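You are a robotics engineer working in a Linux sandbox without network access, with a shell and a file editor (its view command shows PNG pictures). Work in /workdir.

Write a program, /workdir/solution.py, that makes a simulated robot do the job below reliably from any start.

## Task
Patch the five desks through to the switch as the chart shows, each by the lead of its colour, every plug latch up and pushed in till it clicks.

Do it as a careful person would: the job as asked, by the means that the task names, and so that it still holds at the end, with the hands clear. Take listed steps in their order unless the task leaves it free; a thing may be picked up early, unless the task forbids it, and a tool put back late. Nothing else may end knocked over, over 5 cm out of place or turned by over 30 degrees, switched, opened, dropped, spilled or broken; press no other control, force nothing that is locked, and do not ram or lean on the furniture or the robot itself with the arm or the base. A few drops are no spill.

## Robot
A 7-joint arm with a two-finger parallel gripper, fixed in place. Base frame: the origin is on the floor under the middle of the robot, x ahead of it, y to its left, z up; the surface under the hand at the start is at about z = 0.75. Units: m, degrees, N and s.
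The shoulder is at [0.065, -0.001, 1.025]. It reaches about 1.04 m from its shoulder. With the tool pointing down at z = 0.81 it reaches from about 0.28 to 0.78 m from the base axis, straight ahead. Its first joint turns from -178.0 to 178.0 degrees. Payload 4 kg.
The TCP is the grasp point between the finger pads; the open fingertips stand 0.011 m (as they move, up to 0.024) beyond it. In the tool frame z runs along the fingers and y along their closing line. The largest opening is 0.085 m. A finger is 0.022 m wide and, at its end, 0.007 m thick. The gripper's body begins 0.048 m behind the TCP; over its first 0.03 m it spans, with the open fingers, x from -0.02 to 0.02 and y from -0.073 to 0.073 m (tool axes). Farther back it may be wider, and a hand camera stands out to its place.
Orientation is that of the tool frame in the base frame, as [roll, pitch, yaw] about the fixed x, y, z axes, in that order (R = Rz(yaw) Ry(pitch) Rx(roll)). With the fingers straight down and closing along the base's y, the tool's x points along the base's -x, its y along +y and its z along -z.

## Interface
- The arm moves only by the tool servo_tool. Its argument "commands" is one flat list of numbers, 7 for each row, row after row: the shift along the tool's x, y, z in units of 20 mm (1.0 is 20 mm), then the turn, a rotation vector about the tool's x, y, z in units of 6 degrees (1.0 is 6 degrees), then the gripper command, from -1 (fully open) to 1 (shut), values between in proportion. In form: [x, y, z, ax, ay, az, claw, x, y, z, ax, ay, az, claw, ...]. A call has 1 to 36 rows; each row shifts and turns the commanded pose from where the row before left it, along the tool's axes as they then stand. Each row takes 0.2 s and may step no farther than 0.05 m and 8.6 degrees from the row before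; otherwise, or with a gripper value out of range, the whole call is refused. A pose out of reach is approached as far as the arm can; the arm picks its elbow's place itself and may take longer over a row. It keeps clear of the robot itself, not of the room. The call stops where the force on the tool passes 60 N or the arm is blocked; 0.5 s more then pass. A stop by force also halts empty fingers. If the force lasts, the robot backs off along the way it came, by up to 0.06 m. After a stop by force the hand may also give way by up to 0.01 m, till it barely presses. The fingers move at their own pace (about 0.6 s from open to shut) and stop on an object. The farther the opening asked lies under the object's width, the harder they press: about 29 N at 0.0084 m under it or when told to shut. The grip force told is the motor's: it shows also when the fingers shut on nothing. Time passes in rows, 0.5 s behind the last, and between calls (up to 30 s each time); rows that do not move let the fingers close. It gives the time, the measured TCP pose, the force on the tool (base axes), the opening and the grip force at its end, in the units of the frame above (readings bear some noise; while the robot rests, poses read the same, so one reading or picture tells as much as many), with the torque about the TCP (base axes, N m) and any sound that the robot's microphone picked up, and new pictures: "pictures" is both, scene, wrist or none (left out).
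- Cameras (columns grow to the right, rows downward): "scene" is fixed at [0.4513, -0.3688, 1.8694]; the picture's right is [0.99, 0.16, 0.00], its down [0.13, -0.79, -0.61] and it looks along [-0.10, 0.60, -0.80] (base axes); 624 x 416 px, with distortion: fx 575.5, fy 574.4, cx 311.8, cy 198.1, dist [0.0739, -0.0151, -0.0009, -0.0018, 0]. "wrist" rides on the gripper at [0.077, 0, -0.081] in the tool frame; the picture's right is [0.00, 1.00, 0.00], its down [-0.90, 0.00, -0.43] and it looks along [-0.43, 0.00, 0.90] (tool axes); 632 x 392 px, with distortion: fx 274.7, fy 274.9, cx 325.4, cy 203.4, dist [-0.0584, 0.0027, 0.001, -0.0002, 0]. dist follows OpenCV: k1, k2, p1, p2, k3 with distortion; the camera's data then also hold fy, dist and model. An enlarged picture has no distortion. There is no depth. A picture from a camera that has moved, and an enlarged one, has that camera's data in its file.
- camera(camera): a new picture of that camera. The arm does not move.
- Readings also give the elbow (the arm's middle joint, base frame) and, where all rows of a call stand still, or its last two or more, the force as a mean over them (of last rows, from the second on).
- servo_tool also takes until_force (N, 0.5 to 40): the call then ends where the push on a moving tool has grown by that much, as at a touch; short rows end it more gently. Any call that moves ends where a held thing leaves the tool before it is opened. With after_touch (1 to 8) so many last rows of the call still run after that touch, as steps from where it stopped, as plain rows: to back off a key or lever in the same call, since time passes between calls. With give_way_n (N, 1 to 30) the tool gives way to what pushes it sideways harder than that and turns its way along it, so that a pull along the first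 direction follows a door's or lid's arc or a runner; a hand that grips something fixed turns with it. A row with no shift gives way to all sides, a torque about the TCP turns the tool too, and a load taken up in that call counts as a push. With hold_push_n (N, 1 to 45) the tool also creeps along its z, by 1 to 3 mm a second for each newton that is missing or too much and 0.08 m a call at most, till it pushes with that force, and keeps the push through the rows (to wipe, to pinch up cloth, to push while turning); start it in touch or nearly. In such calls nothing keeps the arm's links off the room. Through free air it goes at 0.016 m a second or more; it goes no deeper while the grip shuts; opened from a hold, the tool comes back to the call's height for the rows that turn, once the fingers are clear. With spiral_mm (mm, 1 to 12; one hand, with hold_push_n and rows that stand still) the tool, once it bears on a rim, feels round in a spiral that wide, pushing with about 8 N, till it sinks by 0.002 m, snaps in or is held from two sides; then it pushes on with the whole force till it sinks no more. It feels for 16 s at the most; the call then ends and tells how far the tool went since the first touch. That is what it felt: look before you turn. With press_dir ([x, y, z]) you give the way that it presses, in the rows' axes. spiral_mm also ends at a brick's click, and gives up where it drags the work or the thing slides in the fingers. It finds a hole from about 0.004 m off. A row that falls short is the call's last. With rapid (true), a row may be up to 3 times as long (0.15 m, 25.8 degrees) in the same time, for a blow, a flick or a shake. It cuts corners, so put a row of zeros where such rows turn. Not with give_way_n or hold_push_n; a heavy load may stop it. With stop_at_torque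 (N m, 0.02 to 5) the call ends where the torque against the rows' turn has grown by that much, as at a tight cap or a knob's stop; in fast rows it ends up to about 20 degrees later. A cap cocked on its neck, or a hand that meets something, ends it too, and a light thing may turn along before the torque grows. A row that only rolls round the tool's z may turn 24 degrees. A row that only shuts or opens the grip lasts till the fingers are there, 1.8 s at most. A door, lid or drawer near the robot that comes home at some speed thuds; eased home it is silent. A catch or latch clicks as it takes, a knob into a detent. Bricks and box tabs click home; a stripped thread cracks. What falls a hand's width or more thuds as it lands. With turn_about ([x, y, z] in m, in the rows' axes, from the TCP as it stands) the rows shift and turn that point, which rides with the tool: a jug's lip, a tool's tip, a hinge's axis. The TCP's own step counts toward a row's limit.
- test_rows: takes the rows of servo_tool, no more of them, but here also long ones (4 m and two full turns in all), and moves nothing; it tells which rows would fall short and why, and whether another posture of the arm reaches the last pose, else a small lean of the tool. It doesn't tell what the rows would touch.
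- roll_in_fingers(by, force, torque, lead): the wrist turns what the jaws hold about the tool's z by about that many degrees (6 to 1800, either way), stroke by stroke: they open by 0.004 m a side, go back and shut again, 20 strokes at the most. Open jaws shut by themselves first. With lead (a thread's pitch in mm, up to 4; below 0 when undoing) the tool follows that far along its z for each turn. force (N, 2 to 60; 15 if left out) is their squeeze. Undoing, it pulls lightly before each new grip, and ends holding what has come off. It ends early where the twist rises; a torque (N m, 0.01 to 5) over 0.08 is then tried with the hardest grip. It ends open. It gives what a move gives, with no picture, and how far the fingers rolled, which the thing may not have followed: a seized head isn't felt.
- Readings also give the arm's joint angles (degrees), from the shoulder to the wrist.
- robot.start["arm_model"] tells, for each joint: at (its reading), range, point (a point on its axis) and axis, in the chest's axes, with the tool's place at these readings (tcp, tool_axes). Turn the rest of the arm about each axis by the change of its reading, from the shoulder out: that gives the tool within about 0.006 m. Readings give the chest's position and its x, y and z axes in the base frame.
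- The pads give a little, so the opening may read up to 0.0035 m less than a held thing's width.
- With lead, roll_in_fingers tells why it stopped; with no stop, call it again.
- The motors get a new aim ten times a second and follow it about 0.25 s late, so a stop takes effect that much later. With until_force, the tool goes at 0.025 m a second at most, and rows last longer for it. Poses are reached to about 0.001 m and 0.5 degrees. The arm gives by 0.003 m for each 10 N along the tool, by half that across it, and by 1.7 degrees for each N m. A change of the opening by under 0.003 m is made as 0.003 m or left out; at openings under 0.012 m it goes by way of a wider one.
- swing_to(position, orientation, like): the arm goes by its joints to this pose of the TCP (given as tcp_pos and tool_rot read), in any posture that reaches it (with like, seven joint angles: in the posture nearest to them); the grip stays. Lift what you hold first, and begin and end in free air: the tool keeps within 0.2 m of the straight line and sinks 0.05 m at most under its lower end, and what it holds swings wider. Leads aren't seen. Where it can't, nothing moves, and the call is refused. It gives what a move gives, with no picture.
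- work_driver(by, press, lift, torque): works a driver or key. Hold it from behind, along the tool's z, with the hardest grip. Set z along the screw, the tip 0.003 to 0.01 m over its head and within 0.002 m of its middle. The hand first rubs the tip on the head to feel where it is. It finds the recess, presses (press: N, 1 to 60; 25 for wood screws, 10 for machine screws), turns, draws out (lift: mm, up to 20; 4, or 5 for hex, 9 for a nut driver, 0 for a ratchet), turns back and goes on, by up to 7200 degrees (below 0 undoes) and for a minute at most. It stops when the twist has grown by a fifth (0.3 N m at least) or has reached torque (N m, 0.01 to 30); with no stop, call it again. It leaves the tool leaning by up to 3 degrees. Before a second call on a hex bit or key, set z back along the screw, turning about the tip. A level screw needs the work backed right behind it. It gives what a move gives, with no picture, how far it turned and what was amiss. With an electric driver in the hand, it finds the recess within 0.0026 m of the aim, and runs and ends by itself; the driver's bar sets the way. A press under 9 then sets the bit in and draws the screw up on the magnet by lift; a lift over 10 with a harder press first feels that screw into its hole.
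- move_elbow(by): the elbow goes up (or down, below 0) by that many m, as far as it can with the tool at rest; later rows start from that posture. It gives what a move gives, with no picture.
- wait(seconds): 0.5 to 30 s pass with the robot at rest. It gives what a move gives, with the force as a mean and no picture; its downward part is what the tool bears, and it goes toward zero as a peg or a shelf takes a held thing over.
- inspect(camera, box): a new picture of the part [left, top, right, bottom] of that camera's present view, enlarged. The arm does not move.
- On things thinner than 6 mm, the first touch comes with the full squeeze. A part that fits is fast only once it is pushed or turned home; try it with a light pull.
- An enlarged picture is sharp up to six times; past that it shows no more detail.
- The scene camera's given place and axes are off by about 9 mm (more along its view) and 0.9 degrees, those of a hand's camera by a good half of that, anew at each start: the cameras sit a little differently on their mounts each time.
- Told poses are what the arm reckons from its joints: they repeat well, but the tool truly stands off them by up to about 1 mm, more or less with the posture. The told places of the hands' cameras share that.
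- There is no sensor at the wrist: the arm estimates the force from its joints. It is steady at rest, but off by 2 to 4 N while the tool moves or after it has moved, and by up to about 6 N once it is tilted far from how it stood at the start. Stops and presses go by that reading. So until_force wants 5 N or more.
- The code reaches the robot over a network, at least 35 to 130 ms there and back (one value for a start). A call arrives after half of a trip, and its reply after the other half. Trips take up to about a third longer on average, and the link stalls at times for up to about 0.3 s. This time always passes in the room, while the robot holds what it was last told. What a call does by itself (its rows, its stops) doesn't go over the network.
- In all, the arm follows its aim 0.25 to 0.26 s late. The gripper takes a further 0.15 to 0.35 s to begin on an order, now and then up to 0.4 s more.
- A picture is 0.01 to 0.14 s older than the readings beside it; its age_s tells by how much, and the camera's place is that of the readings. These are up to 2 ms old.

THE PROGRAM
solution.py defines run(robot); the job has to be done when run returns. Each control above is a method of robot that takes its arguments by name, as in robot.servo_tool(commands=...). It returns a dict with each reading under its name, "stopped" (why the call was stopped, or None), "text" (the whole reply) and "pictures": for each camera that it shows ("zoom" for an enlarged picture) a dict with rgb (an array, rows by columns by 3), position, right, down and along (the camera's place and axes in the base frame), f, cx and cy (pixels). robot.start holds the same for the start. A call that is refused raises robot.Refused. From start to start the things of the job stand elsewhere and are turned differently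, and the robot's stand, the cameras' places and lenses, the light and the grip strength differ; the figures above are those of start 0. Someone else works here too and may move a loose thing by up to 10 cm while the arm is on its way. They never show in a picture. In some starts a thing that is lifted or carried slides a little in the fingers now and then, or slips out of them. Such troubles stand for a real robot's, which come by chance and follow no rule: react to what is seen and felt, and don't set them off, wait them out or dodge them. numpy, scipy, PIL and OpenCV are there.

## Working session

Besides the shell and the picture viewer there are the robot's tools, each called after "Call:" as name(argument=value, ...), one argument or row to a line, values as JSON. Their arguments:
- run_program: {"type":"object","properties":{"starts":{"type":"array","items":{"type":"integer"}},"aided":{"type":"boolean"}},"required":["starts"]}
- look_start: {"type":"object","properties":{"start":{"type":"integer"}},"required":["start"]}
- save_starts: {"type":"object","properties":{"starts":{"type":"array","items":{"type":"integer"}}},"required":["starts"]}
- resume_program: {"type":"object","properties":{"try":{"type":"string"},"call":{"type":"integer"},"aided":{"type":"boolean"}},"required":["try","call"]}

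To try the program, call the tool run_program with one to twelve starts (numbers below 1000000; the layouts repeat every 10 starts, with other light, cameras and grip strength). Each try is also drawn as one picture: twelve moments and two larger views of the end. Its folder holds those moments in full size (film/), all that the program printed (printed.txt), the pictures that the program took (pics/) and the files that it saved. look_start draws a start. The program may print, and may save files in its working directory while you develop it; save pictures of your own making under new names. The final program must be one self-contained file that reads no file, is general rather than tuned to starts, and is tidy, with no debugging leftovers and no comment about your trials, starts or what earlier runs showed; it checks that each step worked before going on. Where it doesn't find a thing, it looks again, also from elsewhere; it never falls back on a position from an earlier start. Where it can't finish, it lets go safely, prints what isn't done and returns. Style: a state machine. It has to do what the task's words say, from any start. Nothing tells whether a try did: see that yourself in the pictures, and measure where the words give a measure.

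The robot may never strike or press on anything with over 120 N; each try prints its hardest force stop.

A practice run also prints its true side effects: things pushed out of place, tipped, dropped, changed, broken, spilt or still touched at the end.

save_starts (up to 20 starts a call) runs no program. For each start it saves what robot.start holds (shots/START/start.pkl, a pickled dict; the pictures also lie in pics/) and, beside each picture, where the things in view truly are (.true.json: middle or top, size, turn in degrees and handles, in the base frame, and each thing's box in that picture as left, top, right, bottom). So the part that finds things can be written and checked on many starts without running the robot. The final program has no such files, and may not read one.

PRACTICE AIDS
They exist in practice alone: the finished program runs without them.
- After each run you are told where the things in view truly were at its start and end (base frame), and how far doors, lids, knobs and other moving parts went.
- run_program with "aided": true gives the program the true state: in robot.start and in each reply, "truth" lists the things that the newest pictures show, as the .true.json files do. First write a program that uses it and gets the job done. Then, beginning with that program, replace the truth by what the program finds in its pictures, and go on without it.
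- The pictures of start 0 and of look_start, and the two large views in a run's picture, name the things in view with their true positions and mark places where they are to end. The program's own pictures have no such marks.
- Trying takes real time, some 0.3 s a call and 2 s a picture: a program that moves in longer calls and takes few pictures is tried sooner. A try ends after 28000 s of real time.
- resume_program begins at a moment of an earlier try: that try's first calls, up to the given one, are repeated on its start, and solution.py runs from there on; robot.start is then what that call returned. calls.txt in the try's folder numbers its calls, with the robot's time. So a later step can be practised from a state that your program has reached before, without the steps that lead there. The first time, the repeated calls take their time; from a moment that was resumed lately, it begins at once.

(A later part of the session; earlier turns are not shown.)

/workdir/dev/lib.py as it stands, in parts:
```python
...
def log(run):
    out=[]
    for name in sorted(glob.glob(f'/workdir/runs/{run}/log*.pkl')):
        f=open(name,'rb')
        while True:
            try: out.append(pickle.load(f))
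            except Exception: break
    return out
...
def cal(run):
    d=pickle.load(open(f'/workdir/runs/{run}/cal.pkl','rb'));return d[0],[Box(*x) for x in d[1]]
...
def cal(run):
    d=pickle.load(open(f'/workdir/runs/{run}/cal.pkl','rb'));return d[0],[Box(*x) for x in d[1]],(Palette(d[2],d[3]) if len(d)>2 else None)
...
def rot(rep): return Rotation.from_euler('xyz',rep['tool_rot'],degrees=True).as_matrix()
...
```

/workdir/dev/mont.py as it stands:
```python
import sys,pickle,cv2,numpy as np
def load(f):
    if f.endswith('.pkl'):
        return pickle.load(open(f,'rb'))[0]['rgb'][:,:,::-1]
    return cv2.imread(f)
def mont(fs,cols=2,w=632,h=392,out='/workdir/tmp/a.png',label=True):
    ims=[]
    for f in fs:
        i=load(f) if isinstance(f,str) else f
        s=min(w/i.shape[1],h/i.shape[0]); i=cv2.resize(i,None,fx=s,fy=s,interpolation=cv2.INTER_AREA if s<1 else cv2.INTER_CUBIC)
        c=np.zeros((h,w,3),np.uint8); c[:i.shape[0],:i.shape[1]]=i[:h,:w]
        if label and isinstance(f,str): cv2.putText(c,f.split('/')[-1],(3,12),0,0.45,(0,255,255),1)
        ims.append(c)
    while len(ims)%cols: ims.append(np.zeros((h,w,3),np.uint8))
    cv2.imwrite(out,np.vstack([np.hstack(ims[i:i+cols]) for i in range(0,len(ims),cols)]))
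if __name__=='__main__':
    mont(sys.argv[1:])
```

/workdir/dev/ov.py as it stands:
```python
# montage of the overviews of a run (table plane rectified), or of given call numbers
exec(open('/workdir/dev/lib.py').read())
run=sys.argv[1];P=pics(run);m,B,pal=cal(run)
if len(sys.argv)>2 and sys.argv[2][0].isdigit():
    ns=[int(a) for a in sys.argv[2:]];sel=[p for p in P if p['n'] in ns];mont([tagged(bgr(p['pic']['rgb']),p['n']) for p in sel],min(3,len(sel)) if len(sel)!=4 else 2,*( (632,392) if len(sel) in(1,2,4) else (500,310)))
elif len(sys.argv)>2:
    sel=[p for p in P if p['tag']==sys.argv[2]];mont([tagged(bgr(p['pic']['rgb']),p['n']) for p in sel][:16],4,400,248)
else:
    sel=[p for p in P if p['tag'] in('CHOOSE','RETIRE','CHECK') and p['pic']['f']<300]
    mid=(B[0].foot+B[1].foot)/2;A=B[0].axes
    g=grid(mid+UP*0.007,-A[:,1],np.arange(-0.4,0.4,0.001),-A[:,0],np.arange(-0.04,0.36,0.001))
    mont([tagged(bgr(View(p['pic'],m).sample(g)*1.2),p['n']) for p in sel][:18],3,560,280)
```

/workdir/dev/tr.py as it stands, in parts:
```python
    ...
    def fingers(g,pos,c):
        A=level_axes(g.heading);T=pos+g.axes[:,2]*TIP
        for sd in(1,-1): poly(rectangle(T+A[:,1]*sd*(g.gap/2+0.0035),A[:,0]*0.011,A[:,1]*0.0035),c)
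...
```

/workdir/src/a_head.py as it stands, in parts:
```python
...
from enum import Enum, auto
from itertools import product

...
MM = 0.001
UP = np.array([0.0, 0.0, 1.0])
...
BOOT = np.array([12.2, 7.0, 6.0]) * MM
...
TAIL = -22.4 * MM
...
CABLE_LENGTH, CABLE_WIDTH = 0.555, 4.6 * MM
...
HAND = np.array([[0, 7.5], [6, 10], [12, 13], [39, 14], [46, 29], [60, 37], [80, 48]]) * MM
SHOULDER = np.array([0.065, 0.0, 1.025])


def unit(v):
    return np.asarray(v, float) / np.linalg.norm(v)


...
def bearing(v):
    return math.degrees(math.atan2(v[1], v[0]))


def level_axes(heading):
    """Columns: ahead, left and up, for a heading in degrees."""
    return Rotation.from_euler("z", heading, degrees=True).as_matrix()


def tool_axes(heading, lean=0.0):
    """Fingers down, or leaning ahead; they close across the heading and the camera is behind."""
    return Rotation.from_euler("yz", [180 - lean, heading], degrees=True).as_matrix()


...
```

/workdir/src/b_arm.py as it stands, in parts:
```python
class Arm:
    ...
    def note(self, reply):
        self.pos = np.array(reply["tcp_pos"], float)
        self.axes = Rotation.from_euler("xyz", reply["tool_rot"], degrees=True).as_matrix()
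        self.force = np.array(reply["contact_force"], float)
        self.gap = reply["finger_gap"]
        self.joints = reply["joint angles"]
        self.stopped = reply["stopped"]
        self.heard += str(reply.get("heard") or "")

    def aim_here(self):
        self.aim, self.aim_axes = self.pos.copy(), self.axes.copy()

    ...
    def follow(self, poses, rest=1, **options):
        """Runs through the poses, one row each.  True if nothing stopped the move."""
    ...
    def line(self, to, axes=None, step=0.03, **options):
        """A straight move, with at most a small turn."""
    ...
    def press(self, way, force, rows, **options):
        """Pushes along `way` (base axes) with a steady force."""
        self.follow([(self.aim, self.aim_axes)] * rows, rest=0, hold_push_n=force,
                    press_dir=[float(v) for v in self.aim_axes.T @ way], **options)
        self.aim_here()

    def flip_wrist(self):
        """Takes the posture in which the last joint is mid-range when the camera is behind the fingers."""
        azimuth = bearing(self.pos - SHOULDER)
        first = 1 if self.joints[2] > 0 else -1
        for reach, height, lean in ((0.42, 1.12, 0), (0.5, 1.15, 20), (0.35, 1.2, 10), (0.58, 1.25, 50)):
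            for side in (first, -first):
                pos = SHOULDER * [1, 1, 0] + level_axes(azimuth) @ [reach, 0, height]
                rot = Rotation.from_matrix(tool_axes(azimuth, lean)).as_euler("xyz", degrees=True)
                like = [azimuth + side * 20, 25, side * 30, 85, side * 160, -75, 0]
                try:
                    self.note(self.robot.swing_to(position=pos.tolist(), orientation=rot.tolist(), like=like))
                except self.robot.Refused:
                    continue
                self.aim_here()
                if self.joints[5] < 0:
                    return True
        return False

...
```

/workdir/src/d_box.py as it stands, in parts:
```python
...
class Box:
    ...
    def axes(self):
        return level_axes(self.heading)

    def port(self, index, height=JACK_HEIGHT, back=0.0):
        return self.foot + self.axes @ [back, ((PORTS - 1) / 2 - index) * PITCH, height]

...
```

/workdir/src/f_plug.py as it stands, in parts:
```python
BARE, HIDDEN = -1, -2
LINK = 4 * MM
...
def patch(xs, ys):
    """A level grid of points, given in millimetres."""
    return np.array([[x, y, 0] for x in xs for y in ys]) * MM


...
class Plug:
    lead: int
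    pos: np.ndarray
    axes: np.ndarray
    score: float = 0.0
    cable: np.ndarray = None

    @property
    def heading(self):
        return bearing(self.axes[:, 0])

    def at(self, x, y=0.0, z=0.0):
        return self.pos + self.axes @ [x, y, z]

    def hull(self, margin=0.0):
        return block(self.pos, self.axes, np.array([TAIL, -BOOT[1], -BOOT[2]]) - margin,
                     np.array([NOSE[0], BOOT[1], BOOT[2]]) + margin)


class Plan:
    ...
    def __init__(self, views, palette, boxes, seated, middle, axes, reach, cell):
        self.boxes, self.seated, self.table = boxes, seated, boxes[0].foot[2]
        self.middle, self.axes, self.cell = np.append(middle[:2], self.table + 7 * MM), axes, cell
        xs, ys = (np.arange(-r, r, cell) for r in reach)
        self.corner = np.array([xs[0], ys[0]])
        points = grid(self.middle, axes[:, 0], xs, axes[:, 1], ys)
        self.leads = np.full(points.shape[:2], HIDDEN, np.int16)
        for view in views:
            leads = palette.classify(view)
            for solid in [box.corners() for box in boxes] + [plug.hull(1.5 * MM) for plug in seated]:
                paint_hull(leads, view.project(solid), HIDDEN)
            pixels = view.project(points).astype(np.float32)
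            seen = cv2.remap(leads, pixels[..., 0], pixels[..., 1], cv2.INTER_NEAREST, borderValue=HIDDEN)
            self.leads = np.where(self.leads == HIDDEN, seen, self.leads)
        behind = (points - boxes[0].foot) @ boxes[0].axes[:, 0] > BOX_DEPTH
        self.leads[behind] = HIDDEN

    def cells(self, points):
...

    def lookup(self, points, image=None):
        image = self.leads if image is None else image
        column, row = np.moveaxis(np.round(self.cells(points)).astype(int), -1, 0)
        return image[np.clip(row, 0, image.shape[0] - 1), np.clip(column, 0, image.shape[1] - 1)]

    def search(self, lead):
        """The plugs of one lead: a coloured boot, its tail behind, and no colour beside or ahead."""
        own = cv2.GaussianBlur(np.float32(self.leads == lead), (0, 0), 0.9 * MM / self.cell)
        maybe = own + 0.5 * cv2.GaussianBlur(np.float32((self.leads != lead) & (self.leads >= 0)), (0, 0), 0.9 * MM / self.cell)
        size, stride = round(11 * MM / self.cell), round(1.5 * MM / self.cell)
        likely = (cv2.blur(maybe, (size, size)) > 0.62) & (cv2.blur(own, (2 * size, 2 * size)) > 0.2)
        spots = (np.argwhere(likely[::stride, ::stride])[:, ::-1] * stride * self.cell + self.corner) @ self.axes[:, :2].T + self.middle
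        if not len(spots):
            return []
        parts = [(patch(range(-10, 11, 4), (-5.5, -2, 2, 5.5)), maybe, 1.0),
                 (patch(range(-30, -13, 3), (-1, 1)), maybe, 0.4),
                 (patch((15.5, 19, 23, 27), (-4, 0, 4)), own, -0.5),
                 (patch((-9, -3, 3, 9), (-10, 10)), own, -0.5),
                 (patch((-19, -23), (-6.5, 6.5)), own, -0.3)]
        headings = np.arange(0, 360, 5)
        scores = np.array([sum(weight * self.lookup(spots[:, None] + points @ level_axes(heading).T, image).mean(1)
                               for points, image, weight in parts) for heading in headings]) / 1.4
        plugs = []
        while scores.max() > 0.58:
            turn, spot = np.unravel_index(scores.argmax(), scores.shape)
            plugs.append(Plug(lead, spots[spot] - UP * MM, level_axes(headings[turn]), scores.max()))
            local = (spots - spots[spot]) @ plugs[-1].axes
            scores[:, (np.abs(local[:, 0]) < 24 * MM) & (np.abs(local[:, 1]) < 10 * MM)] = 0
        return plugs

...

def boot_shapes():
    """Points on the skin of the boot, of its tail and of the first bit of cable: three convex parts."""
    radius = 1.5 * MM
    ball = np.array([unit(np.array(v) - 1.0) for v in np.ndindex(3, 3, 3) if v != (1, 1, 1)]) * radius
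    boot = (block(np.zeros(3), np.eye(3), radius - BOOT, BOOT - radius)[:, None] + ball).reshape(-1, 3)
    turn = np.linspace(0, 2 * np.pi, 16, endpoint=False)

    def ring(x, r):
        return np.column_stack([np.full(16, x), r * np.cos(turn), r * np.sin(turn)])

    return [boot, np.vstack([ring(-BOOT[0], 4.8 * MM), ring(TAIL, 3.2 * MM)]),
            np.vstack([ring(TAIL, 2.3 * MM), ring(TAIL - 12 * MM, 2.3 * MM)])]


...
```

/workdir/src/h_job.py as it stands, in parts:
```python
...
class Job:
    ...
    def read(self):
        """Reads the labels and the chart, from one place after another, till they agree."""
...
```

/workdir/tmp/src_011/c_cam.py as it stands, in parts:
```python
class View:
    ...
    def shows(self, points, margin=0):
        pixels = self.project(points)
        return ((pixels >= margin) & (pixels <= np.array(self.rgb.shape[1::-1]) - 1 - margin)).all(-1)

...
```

```bash
cd /workdir && python3 - <<'E'
exec(open('/workdir/dev/lib.py').read())
import os
for run in ('013_start1','013_start9'):
  L=log(run)
  R=[(np.linalg.norm(np.array(r['tcp_pos'])-0.31*rot(r)[:,2]-SHOULDER),r['joint angles'][3],tag) for n,name,k,tag,r in L if 'tcp_pos' in r]
  R.sort();print([(round(a,3),b,t[:3]) for a,b,t in R[::-12][:10]])
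for run in ['012_start0','012_start1','012_start2','013_start6','013_start9','007_start4','007_start7','009_start5']:
    try:
        m,B,pal=cal(run)
    except Exception as e: print(run,'x');continue
    mid=(B[0].foot+B[1].foot)/2
    s=int(run.split('start')[1])
    T=json.load(open(f'/workdir/shots/{s}/pics/000_scene.true.json'))['things']
    print(run,'r',np.round([np.linalg.norm((p-SHOULDER)[:2]) for p in(B[0].port(0),mid,B[1].port(5))],3),round(B[0].heading),round(bearing(mid-SHOULDER)),[(t['name'][0],*np.round(((t['centre']-mid)@B[0].axes)[:2]*1e3).astype(int).tolist()) for t in T if 'plug' in t['name']])
# notch statistics
import re
for kind,pat in(('near',r'near .* s(\S+)\) notch (\S+)'),('align',r'align .* s(\S+)\) .* (\S+)$')):
    v=[float(m[1])*1e3 for run in os.listdir('runs') if run>='012' for m in re.findall(pat,open(f'runs/{run}/printed.txt').read(),re.M) if float(m[0])>0.3]
    print(kind,len(v),np.sort(v)[:22],np.median(v),np.sort(v)[-5:])
E
```

```text
[(np.float64(0.733), 1.1, 'CHO'), (np.float64(0.732), 1.4, 'PUS'), (np.float64(0.722), 16.9, 'CHO'), (np.float64(0.707), 29.6, 'ENT'), (np.float64(0.681), 42.8, 'CAR'), (np.float64(0.678), 44.0, 'REL'), (np.float64(0.67), 47.2, 'ENT'), (np.float64(0.653), 52.8, 'ENT'), (np.float64(0.636), 58.5, 'CAR'), (np.float64(0.626), 61.8, 'CAR')]
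[(np.float64(0.731), 1.1, 'CAR'), (np.float64(0.703), 31.2, 'CAL'), (np.float64(0.681), 41.7, 'TOW'), (np.float64(0.664), 49.1, 'TOW'), (np.float64(0.658), 51.0, 'TOW'), (np.float64(0.651), 53.4, 'CHO'), (np.float64(0.645), 55.8, 'GRI'), (np.float64(0.627), 61.6, 'TOW'), (np.float64(0.609), 66.5, 'CAR'), (np.float64(0.588), 72.5, 'REA')]
012_start0 r [0.68 0.62 0.65] 45 48 [('y', -71, -31), ('y', -31, -18), ('b', -259, -59), ('b', -218, -68), ('r', -93, 74), ('r', -50, 76), ('g', -175, 142), ('g', -137, 159), ('o', -261, 14), ('o', -222, 30)]
012_start1 r [0.72 0.67 0.7 ] 45 48 [('y', -138, 5), ('y', -102, -15), ('b', -163, -120), ('b', -122, -120), ('r', -81, 60), ('r', -42, 65), ('g', -169, 164), ('g', -107, 132), ('o', -282, 33), ('o', -242, 24)]
012_start2 r [0.66 0.62 0.67] 45 43 [('y', -45, -137), ('y', -18, -142), ('b', -218, -97), ('b', -182, -70), ('r', -105, 113), ('r', -65, 129), ('g', -202, 147), ('g', -137, 116), ('o', -274, 40), ('o', -234, 52)]
013_start6 r [0.63 0.57 0.61] 45 48 [('y', -59, -67), ('y', -17, -74), ('b', -273, -47), ('b', -231, -41), ('r', -77, 20), ('r', -40, 39), ('g', -219, 186), ('g', -151, 159), ('o', -212, 52), ('o', -170, 54)]
013_start9 r [0.69 0.6  0.62] -1 8 [('y', -94, -22), ('y', -56, -1), ('b', -257, -43), ('b', -220, -63), ('r', -58, 102), ('r', -18, 89), ('g', -166, 50), ('g', -124, 55), ('o', -246, 87), ('o', -204, 92)]
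007_start4 r [0.66 0.62 0.67] 45 43 [('y', -122, -85), ('y', -80, -77), ('b', -212, -133), ('b', -171, -140), ('r', -99, 119), ('r', -57, 122), ('g', -151, 27), ('g', -113, 10), ('o', -241, 8), ('o', -199, 12)]
007_start7 r [0.75 0.64 0.62] 45 61 [('y', -65, -106), ('y', -25, -91), ('b', -247, -67), ('b', -205, -75), ('r', -69, 131), ('r', -29, 115), ('g', -190, 15), ('g', -149, 10), ('o', -263, 150), ('o', -221, 145)]
009_start5 x
near 117 [-7.1 -4.4 -0.8 -0.1  0.1  0.8  1.   1.1  1.3  1.4  1.5  1.6  1.7  1.8  1.8  1.8  1.8  1.8  1.8  1.8  1.9  1.9] 2.0 [2.4 2.6 2.8 2.8 2.9]
align 92 [-0.8  0.   0.   0.   0.   0.1  0.5  0.5  0.5  0.5  0.6  0.6  0.7  0.7  0.7  0.7  0.7  0.7  0.7  0.8  0.8  0.8] 0.9 [1.3 1.3 1.4 1.4 1.4]
```

```bash
cd /workdir && python3 dev/brief.py 013_start16 013_start19 | sed 's/\[via[^]]*\][^]]*\]\]//g; s/\[STOP[^]]*\]//g' | cut -c1-170; python3 dev/ov.py 013_start16; cp tmp/a.png tmp/b.png; python3 dev/ov.py 013_start19; python3 -c "
import cv2,numpy as np
cv2.imwrite('/workdir/tmp/a.png',np.vstack([cv2.imread('/workdir/tmp/b.png'),cv2.imread('/workdir/tmp/a.png')]))"
```

```text
===== 013_start16
 [START 16 /workdir/runs/013_start16] [calibrated [24, 23] 0.1416]
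27 INS yel>2 (0.490,0.355) 120 s0.85 |n0.79 k2.2 None >TOW tow [0.6145 0.1855 0.7742] 15 [0.6079 0.0357 0.7742] 108.3374 h0 g4.0
45 INS yel>2 (0.560,0.240) 105 s0.83 |n0.79 k2.2 G(22 r-8 u0) h-0 g14.4 |a0.48 p-0.6 x-0.2 z-1.1 k1.0 m1  [spiral 0.0067] P17 P24 P31! S-0.1
74 INS yel>007 (0.459,0.338) 85 s0.92 |n0.79 k2.1 None >TOW tow [0.458 0.1934 0.7742] 4 [0.4602 0.1534 0.7742] 94.0235 h0 g4.0
92 INS yel>007 (0.423,0.323) 95 s0.98 |n0.80 k2.1 G(22 r0 u0) h0 g14.0    |a0.48 p0.3 x0.1 z-0.2 k1.0 m8 P17! S0.1
125 INS red>009 (0.383,0.425) -15 s0.93 |n0.79 k2.1 G(22 r8 u0) h-0 g14.4 |a0.49 p-0.1 x-0.2 z-0.7 k0.9 m1  [spiral 0.0070] P17 P24 P31! S-0.5
153 INS red>4 (0.326,0.416) -20 s0.95 |n0.79 k2.2 G(22 r0 u0) h-0 g14.0    |a0.55 p-0.2 x0.2 z0.2 k1.1 m0  [spiral 0.0118] P17! S-0.4
186 INS gre>010 (0.219,0.433) -45 s0.78 |n0.65 k2.2 cov G(22 r0 u48) h0 g14.0 |a0.63 p-0.6 x0.2 z-0.6 k1.3 m7 P17! S-0.2
212 INS gre>3 (0.157,0.399) -35 s0.92 |n0.66 k2.3 G(22 r0 u0) h4 g14.0    |a0.69 p0.2 x0.7 z1.1 k1.1 m-1  [spiral 0.0062] P17 P24 P31! S-0.0
247 DON gre>3 (0.526,0.318) 45 s0.80 [time 390.2 calls 247]
===== 013_start19
 [START 19 /workdir/runs/013_start19] [calibrated [23, 23] 0.0790]
24 INS red>009 (0.650,0.177) -105 s0.87 |n0.78 k2.1 None >TOW tow [0.6611 0.3858 0.7745] 15 [0.5375 0.4707 0.7745] -66.8799 h0 g3.9
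42 INS red>009 (0.622,0.281) -80 s0.88 |n0.79 k2.1 G(22 r8 u36) h-0 g14.0 |a0.53 p0.7 x1.0 z2.6 k1.1 ERR[1.4, 0.4, -2.1] y0.3 t90 m-2 >ENTER m4 P17 P24! S-0.5
73 INS red>4 (0.574,0.204) -90 s0.95 |n0.79 k2.2 G(22 r0 u0) h-0 g14.0    |a0.56 p-0.9 x0.1 z-0.3 k1.1 m6 P17 P24! S-0.3(s0.66)
106 INS yel>2 (0.612,0.077) 115 s0.97 |n0.79 k2.1 G(22 r-0 u0) h-0 g14.0 |a0.62 p-0.5 x0.1 z-0.2 k1.1 m0  [spiral 0.0082] P17 P24! S-0.3
133 INS yel>007 (0.576,0.048) 110 s0.95 |n0.79 k2.1 G(22 r0 u0) h-0 g14.0    |a0.65 p-0.2 x-0.0 z-0.8 k1.1 m6 P17! S-0.3
165 INS gre>010 (0.544,0.138) -80 s0.93 |n0.78 k2.1 G(22 r0 u0) h-0 g14.0 |a0.63 p-0.9 x0.3 z-0.7 k1.0 m10 P17! S-0.1
190 INS gre>3 (0.502,0.126) -80 s0.91 |n0.78 k2.2 G(22 r0 u0) h-0 g14.0    |a0.50 p-1.2 x0.3 z-1.0 k1.3 m6 P17! S-0.1
222 DON gre>3 (0.647,-0.047) -1 s0.79 [time 350.2 calls 222]
```

View /workdir/tmp/a.png

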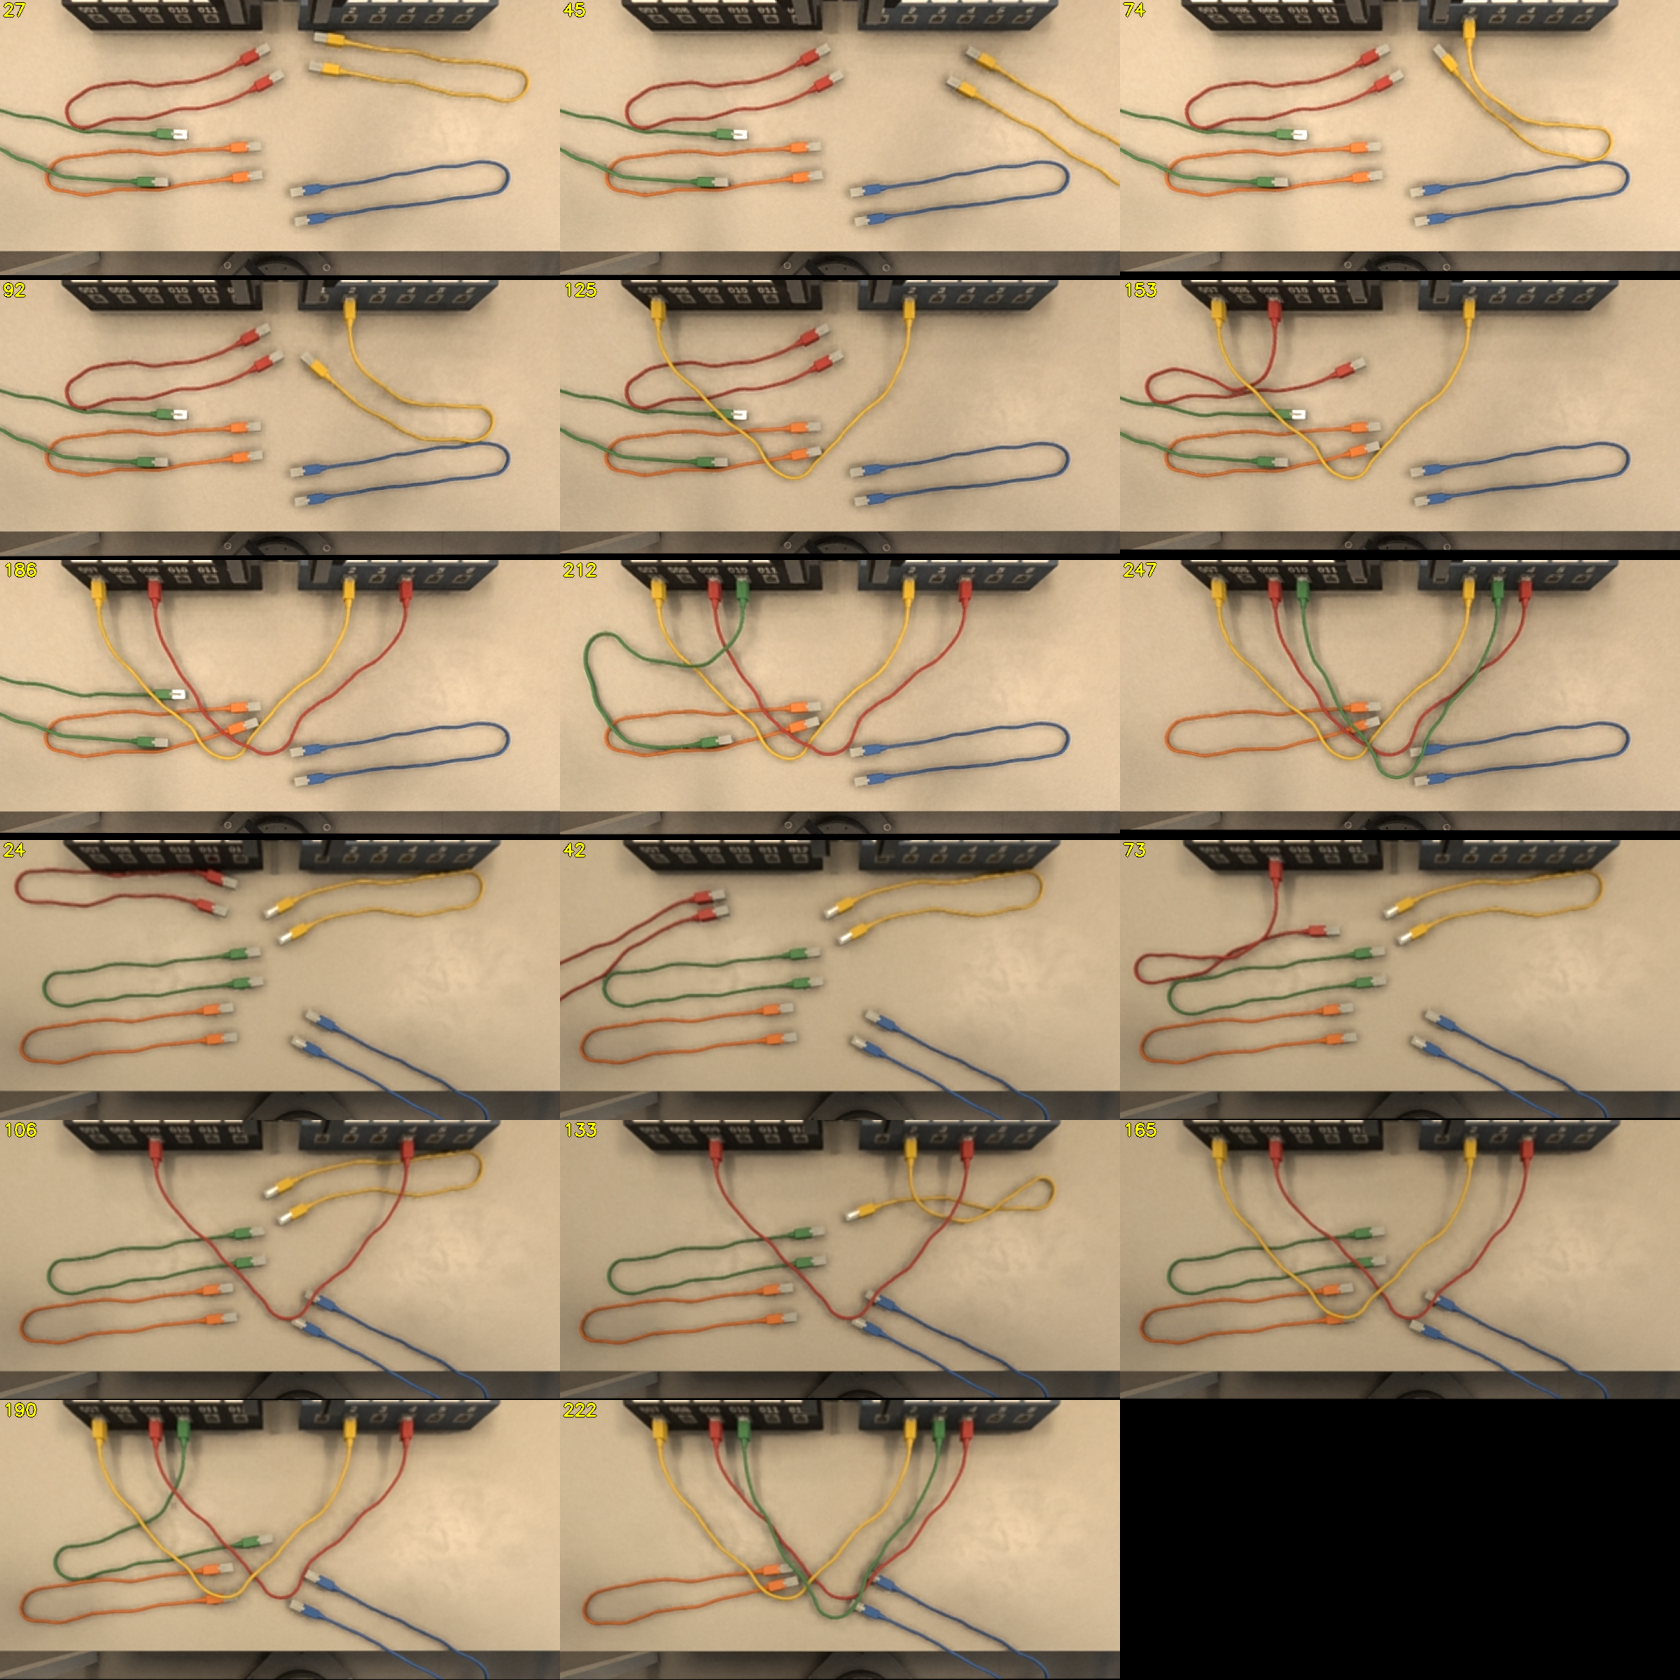

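```bash
cd /workdir && cp -r src tmp/src_013 && python3 - <<'E'
import re
def sub(f,a,b):
    s=open(f).read(); assert s.count(a)==1,(f,a,s.count(a)); open(f,'w').write(s.replace(a,b))
sub('src/a_head.py','from itertools import product','from itertools import combinations, permutations, product')
sub('src/a_head.py','''SHOULDER = np.array([0.065, 0.0, 1.025])
''','''
# The arm: its shoulder, the way from its wrist to the TCP, and how far it gives for each newton.
SHOULDER = np.array([0.065, 0.0, 1.025])
WRIST, GIVE = 0.31, 0.3 * MM
''')
s=open('src/a_head.py').read().rstrip('\n')+'''


def stretch(pos, heading=0.0, lean=0.0):
    """How far the wrist is from the shoulder.  The elbow is straight at 0.73."""
    return np.linalg.norm(pos - WRIST * tool_axes(heading, lean)[:, 2] - SHOULDER)


def lean_for(pos, heading, most=16):
    """The least lean that brings the pose within easy reach."""
    return min(range(0, most + 1, 4), key=lambda lean: max(stretch(pos, heading, lean), 0.695))
'''
open('src/a_head.py','w').write(s)
f='src/b_arm.py'
sub(f,'''        self.stopped = reply["stopped"]
''','''        self.stopped = reply["stopped"] or next((key for key in reply if key.startswith("out of reach")), None)
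''')
sub(f,'''        self.follow([(self.aim, self.aim_axes)] * rows, rest=0, hold_push_n=force,
                    press_dir=[float(v) for v in self.aim_axes.T @ way], **options)
        self.aim_here()
''','''        if self.follow([(self.aim, self.aim_axes)] * rows, rest=0, hold_push_n=force,
                       press_dir=[float(v) for v in self.aim_axes.T @ way], **options):
            self.aim = self.aim + way * ((self.pos - self.aim - GIVE * self.force) @ way)

    def relax(self, way):
        """Takes a push along `way` off."""
        self.line(self.aim + way * (GIVE * self.force @ way), step=6 * MM)
''')
sub(f,'''    def flip_wrist(self):
        """Takes the posture in which the last joint is mid-range when the camera is behind the fingers."""''','''    def reset_posture(self):
        """Elbow up, and the last joint mid-range when the camera is behind the fingers."""''')
f='src/f_plug.py'
sub(f,'''        self.leads[behind] = HIDDEN
''','''        self.leads[behind] = self.leads[[0, -1]] = self.leads[:, [0, -1]] = HIDDEN
''')
E
time python3 dev/ev.py 0 '013_start[123]*' '013_start9*'
```

```text
013_start11_093 ['3:s0.00 d52 y32']
013_start11_127 ['3:s0.00 d51 y36']
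013_start11_163 ['3:s0.00 d32 y25']
013_start11_196 ['3:s0.00 d23 y84']
013_start11_211 ['3:s0.00 d24 y78']
013_start11_225 ['3:s0.00 d22 y75']
013_start11_239 ['3:s0.00 d24 y79']
013_start11_243 ['3:s0.00 d26 y83']
013_start1_192 ['1:s0.00 d205 y172']
013_start21_088 ['4:s0.00 d10 y78']
013_start21_113 ['4:s0.00 d13 y71']
013_start21_181 ['4:s0.00 d9 y73']
013_start21_206 ['4:s0.00 d11 y67']
013_start29_113 ['1:s0.00 d272 y153']
013_start29_138 ['1:s0.00 d214 y166', '1:s0.00 d271 y149']
013_start29_174 ['1:s0.00 d269 y156', '4:s0.00 d20 y116']
013_start29_200 ['1:s0.00 d271 y152']
013_start29_249 ['1:missing', '4:s0.00 d19 y108']
013_start36_258 ['1:s0.00 d18 y108']
013_start39_076 ['2:s0.00 d277 y155', '2:s0.00 d266 y145']
013_start39_124 ['2:s0.00 d35 y69']
013_start39_136 ['2:s0.00 d35 y77']
013_start39_153 ['2:s0.00 d35 y66']
013_start39_180 ['2:s0.00 d35 y66']
013_start39_209 ['2:s0.00 d35 y73', '4:s0.00 d13 y84']
013_start9_042 ['1:s0.59 d263 y173', '2:s0.00 d11 y73']
013_start9_059 ['1:s0.60 d267 y163']
013_start9_088 ['1:s0.58 d263 y173', '2:s0.00 d20 y177']
013_start9_104 ['1:s0.61 d271 y158', '2:s0.00 d128 y143']
013_start9_118 ['1:s0.60 d263 y173', '2:s0.62 d187 y20']
013_start9_125 ['1:s0.60 d268 y168', '2:s0.00 d132 y123']
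013_start9_139 ['1:s0.60 d271 y158']
013_start9_202 ['1:s0.59 d265 y173']
99 747 43
real	1m21.007s
user	2m26.624s
sys	0m5.089s
```

View /workdir/tmp/a.png

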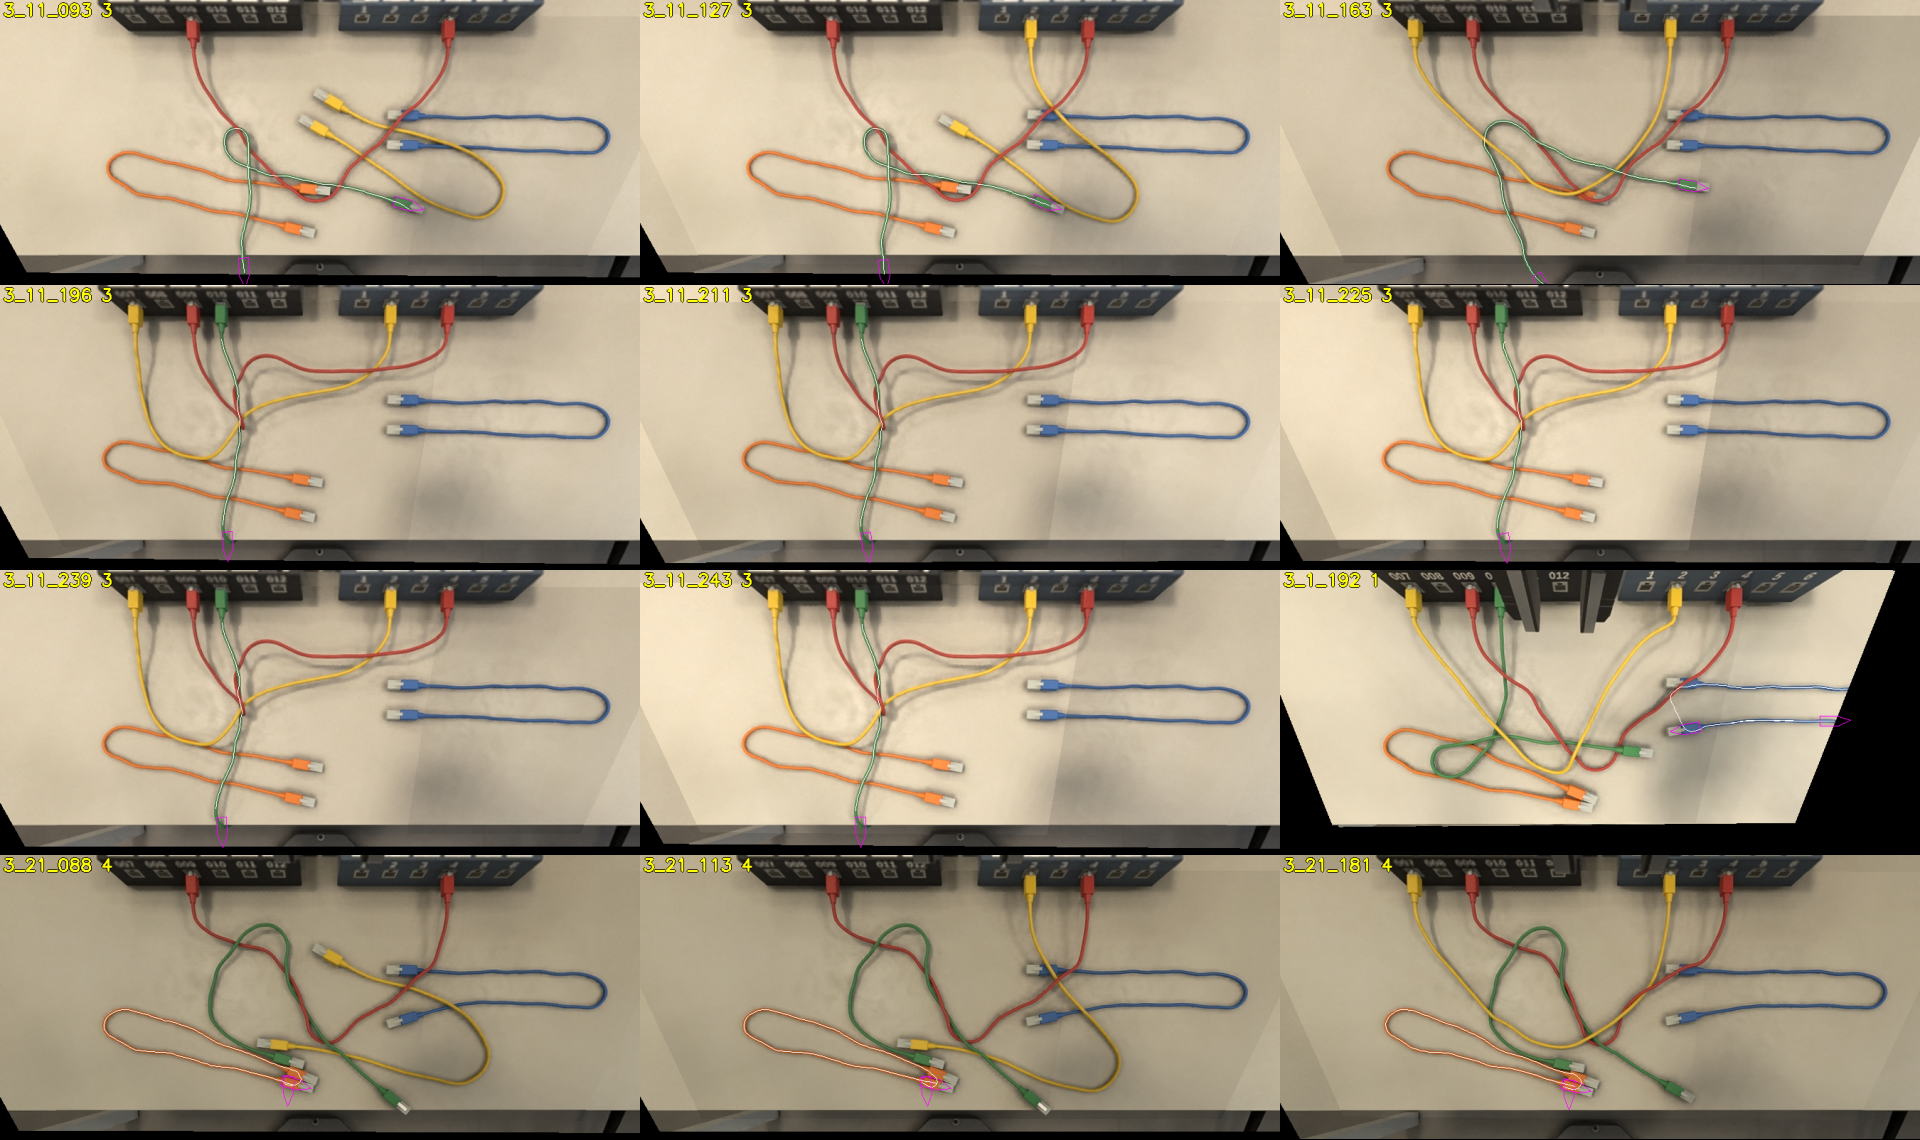

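```bash
cd /workdir && python3 - <<'E'
exec(open('/workdir/dev/lib.py').read())
ims=pickle.load(open('tmp/ev.pkl','rb'));print(len(ims))
mont([ims[i] for i in (13,15,16,19,20,21,22,27,28,29,32,34)],3,640,285)
E
```

```text
41
```

View /workdir/tmp/a.png

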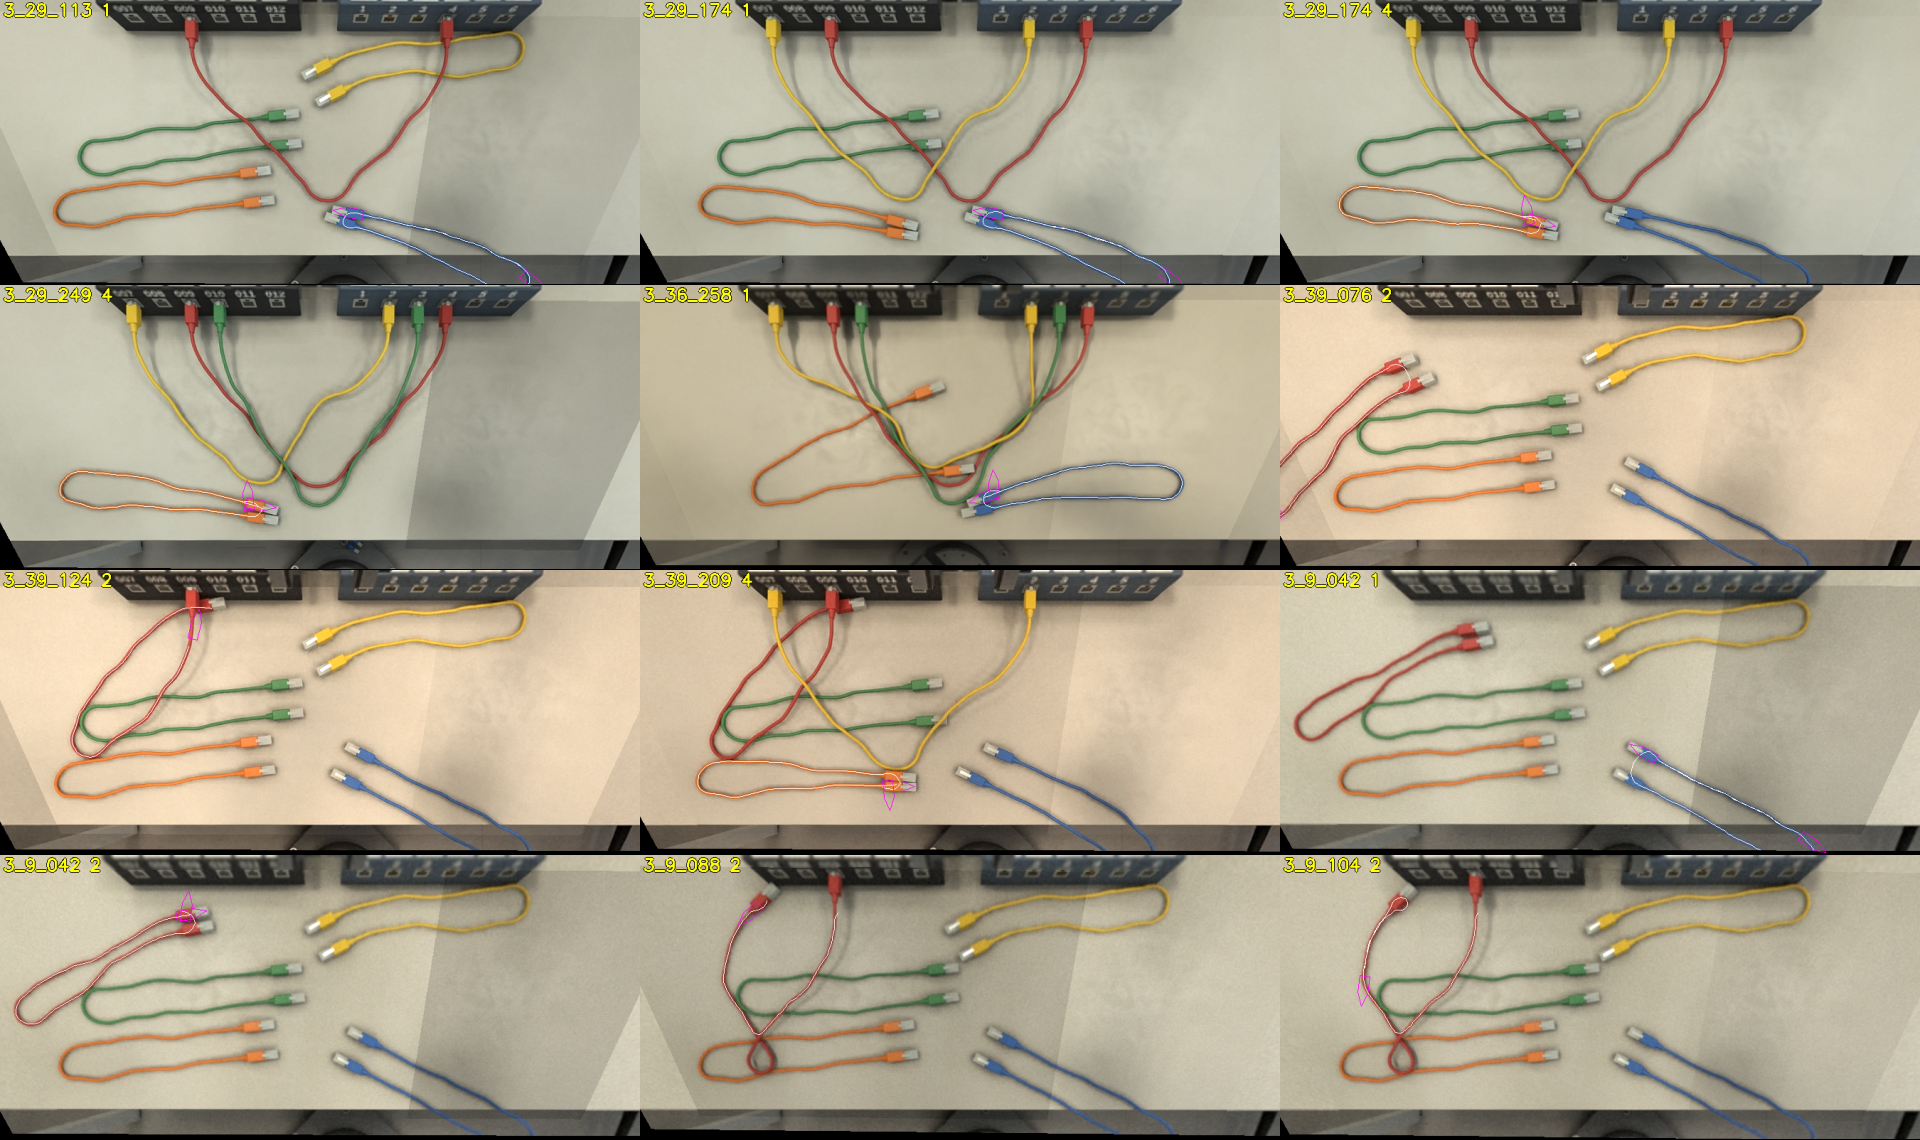

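```bash
cd /workdir && python3 - <<'E'
def sub(f,a,b):
    s=open(f).read(); assert s.count(a)==1,(f,a,s.count(a)); open(f,'w').write(s.replace(a,b))
f='src/f_plug.py'
s=open(f).read()
i,j=s.index('    def search(self, lead):'),s.index('def boot_shapes():')
s=s[:i]+'''    def mask(self, chosen, blur):
        return cv2.GaussianBlur(np.float32(chosen), (0, 0), blur / self.cell)

    def search(self, lead):
        """The plugs of one lead: a coloured boot, its tail behind, and no colour beside or ahead."""
        def share(xs, ys, image):
            return np.array([self.lookup(spots[:, None] + patch(xs, ys) @ level_axes(heading).T, image).mean(1)
                             for heading in headings])

        own = self.mask(self.leads == lead, 0.9 * MM)
        maybe = own + 0.5 * self.mask((self.leads != lead) & (self.leads >= 0), 0.9 * MM)
        size, stride = round(11 * MM / self.cell), round(1.5 * MM / self.cell)
        likely = (cv2.blur(maybe, (size, size)) > 0.62) & (cv2.blur(own, (2 * size, 2 * size)) > 0.2)
        spots, headings = self.points(np.argwhere(likely[::stride, ::stride]) * stride), np.arange(0, 360, 5)
        if not len(spots):
            return []
        flanks = np.sort([0.5 * share((-9, -3, 3, 9), [side * 10], own) + 0.3 * share((-19, -23), [side * 6.5], own)
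                          for side in (1, -1)], axis=0)
        scores = (share(range(-10, 11, 4), (-5.5, -2, 2, 5.5), maybe) + 0.4 * share(range(-30, -13, 3), (-1, 1), maybe)
                  - 0.5 * share((15.5, 19, 23, 27), (-4, 0, 4), own) - 0.8 * flanks[0] - 0.2 * flanks[1]) / 1.4
        plugs = []
        while scores.max() > 0.58:
            turn, spot = np.unravel_index(scores.argmax(), scores.shape)
            plugs.append(Plug(lead, spots[spot] - UP * MM, level_axes(headings[turn]), scores.max()))
            local = (spots - spots[spot]) @ plugs[-1].axes
            scores[:, (np.abs(local[:, 0]) < 24 * MM) & (np.abs(local[:, 1]) < 10 * MM)] = 0
        return plugs

    def trace(self, lead, start, heading=None):
        """The course of a cable from a point on it, followed under others, up to a boot or as far as it shows."""
        own, filled = self.mask(self.leads == lead, 1.5 * MM), self.mask(self.leads != BARE, 1.5 * MM)
        gain = 1.3 * np.clip(2 * own - 0.6, 0, 1) + 1.1 * filled - 1.3
        boots = ndimage.distance_transform_edt(ndimage.distance_transform_edt(own > 0.5) * self.cell < 6.2 * MM) * self.cell < 5 * MM
        start, turns = np.append(start[:2], self.middle[2]), np.radians([-24, -13, -6, 0, 6, 13, 24])
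        if heading is None:
            paths, angles = np.tile(start, (18, 1, 1)), np.radians(np.arange(0, 360, 20))
        else:
            paths = (start + np.outer(np.arange(-3, 4) * MM, level_axes(heading)[:, 1]))[:, None]
            angles = np.full(len(paths), math.radians(heading))
        scores, in_boot, best_score, best = np.zeros(len(paths)), np.zeros(len(paths)), 0, paths[3]
        for n in range(round(1.08 * CABLE_LENGTH / LINK)):
            parent = np.repeat(np.arange(len(paths)), len(turns))
            turn = np.tile(turns, len(paths))
            angles = angles[parent] + turn
            ends = paths[parent, -1] + LINK * np.column_stack([np.cos(angles), np.sin(angles), 0 * angles])
            in_boot = in_boot[parent] + ((in_boot[parent] > 0) | self.lookup(ends, boots) & (n > 6))
            scores = scores[parent] + self.lookup(ends, gain) - np.where(in_boot, 30, 3) * turn ** 2 - 100 * (in_boot > 6)
            order = np.argsort(-scores)
            kinds = np.column_stack([ends[order, :2] / (2 * MM), angles[order] / 0.2]).round()
            keep = order[np.sort(np.unique(kinds, axis=0, return_index=True)[1])[:120]]
            paths = np.concatenate([paths[parent[keep]], ends[keep, None]], 1)
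            angles, scores, in_boot = angles[keep], scores[keep], in_boot[keep]
            if scores[0] > best_score:
                best_score, best = scores[0], paths[0]
            if scores[0] < best_score - 25:
                break
            if n > 12:
                column, row = self.cells(paths[0, -12]).round().astype(int)
                spent = gain[max(row - 3, 0):max(row + 4, 0), max(column - 3, 0):max(column + 4, 0)]
                spent[:] = np.minimum(spent, -0.2)
        return best

    def whole_course(self, lead):
        """The course of a cable, traced both ways from its longest piece."""
        parts, count = ndimage.label(self.leads == lead)
        if not count:
            return []
        windows = ndimage.find_objects(parts)
        cells = np.argwhere(parts == 1 + max(range(count), key=lambda k: sum(side.stop - side.start for side in windows[k])))
        half = self.trace(lead, self.points(cells[len(cells) // 2]))
        return half if len(half) < 13 else np.vstack([half[:-10:-1], self.trace(lead, half[-10], bearing(half[-13] - half[-9]))])

    def loose_plugs(self, lead):
        """The free ends of a lead, each with the course of its cable.  An end that doesn't look
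        like a plug, as under other cables or over the table's edge, has the score zero."""
        def end_of(course, unseen):
            way = unit(course[-6] - course[-11])
            near = [p for p in plugs if np.linalg.norm(p.pos[:2] - course[-2, :2]) < 25 * MM and p.axes[:, 0] @ way > 0.5
                    and np.linalg.norm(course[-20:] - p.at(TAIL), axis=1).min() < 6 * MM]
            plug = near[0] if near else Plug(lead, np.append(course[-3, :2], self.table + BOOT[2]), level_axes(bearing(way)))
            tail = np.linalg.norm(course[-20:] - plug.at(TAIL), axis=1)[::-1].argmin()
            return Plug(lead, plug.pos, plug.axes, plug.score, course[::-1][tail:], 0 if near else max(unseen, 0))

        plugs = self.search(lead)
        ends = [plug for plug in self.seated if plug.lead == lead]
        seated = len(ends)
        for plug in plugs:
            if plug.score > 0.74 and len(ends) < 2:
                plug.cable = self.trace(lead, plug.at(TAIL), plug.heading + 180)
                if len(plug.cable) > 12 or plug.score > 0.85:
                    ends.append(plug)
        if len(ends) < 2:
            course = self.trace(lead, ends[0].at(TAIL), ends[0].heading + 180) if ends else []
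            if len(course) * LINK < 0.85 * CABLE_LENGTH:
                course = max(course, self.whole_course(lead), key=len)
            if len(course) > 24:
                found = [end_of(way, (CABLE_LENGTH - len(course) * LINK) / (2 - len(ends))) for way in (course, course[::-1])]
                ends += [max(found, key=lambda end: np.linalg.norm(end.pos - ends[0].pos) + 0.05 * bool(end.score)
                             - np.linalg.norm(end.cable[-1] - ends[0].at(TAIL)))] if ends else found
        return ends[seated:]

    def lies_under(self, plug, lead):
        """How many millimetres of the plug's cable show the colour of another lead."""
        points = plug.cable[:-1, None] + np.diff(plug.cable, axis=0)[:, None] * np.arange(0, 1, MM / LINK)[:, None]
        return (self.lookup(points) == lead).sum() + (self.lookup(plug.pos + patch(range(-22, 31), [0]) @ plug.axes.T) == lead).sum()


'''+s[j:]
open(f,'w').write(s)
sub(f,'''    cable: np.ndarray = None
''','''    cable: np.ndarray = None
    unseen: float = 0.0
''')
sub(f,'''    def lookup(self, points, image=None):''','''    def points(self, rows_and_columns):
        return self.middle + (self.corner + rows_and_columns[..., ::-1] * self.cell) @ self.axes[:, :2].T

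    def lookup(self, points, image=None):''')
E
time python3 dev/ev.py 8 '013_start[123]*' '013_start9*' | cut -c1-90
```

```text
013_start11_093 ['3:s0.00 d50 y32']
013_start11_127 ['3:s0.00 d54 y36']
013_start11_163 ['3:s0.00 d30 y29']
013_start11_196 ['3:s0.00 d23 y85']
013_start11_211 ['3:s0.00 d23 y82']
013_start11_225 ['3:s0.00 d25 y83']
013_start11_239 ['3:s0.00 d22 y77']
013_start11_243 ['3:s0.00 d24 y81']
013_start29_249 ['1:missing']
013_start39_209 ['2:s0.00 d35 y64']
99 747 10
real	1m27.549s
user	2m39.535s
sys	0m3.701s
```

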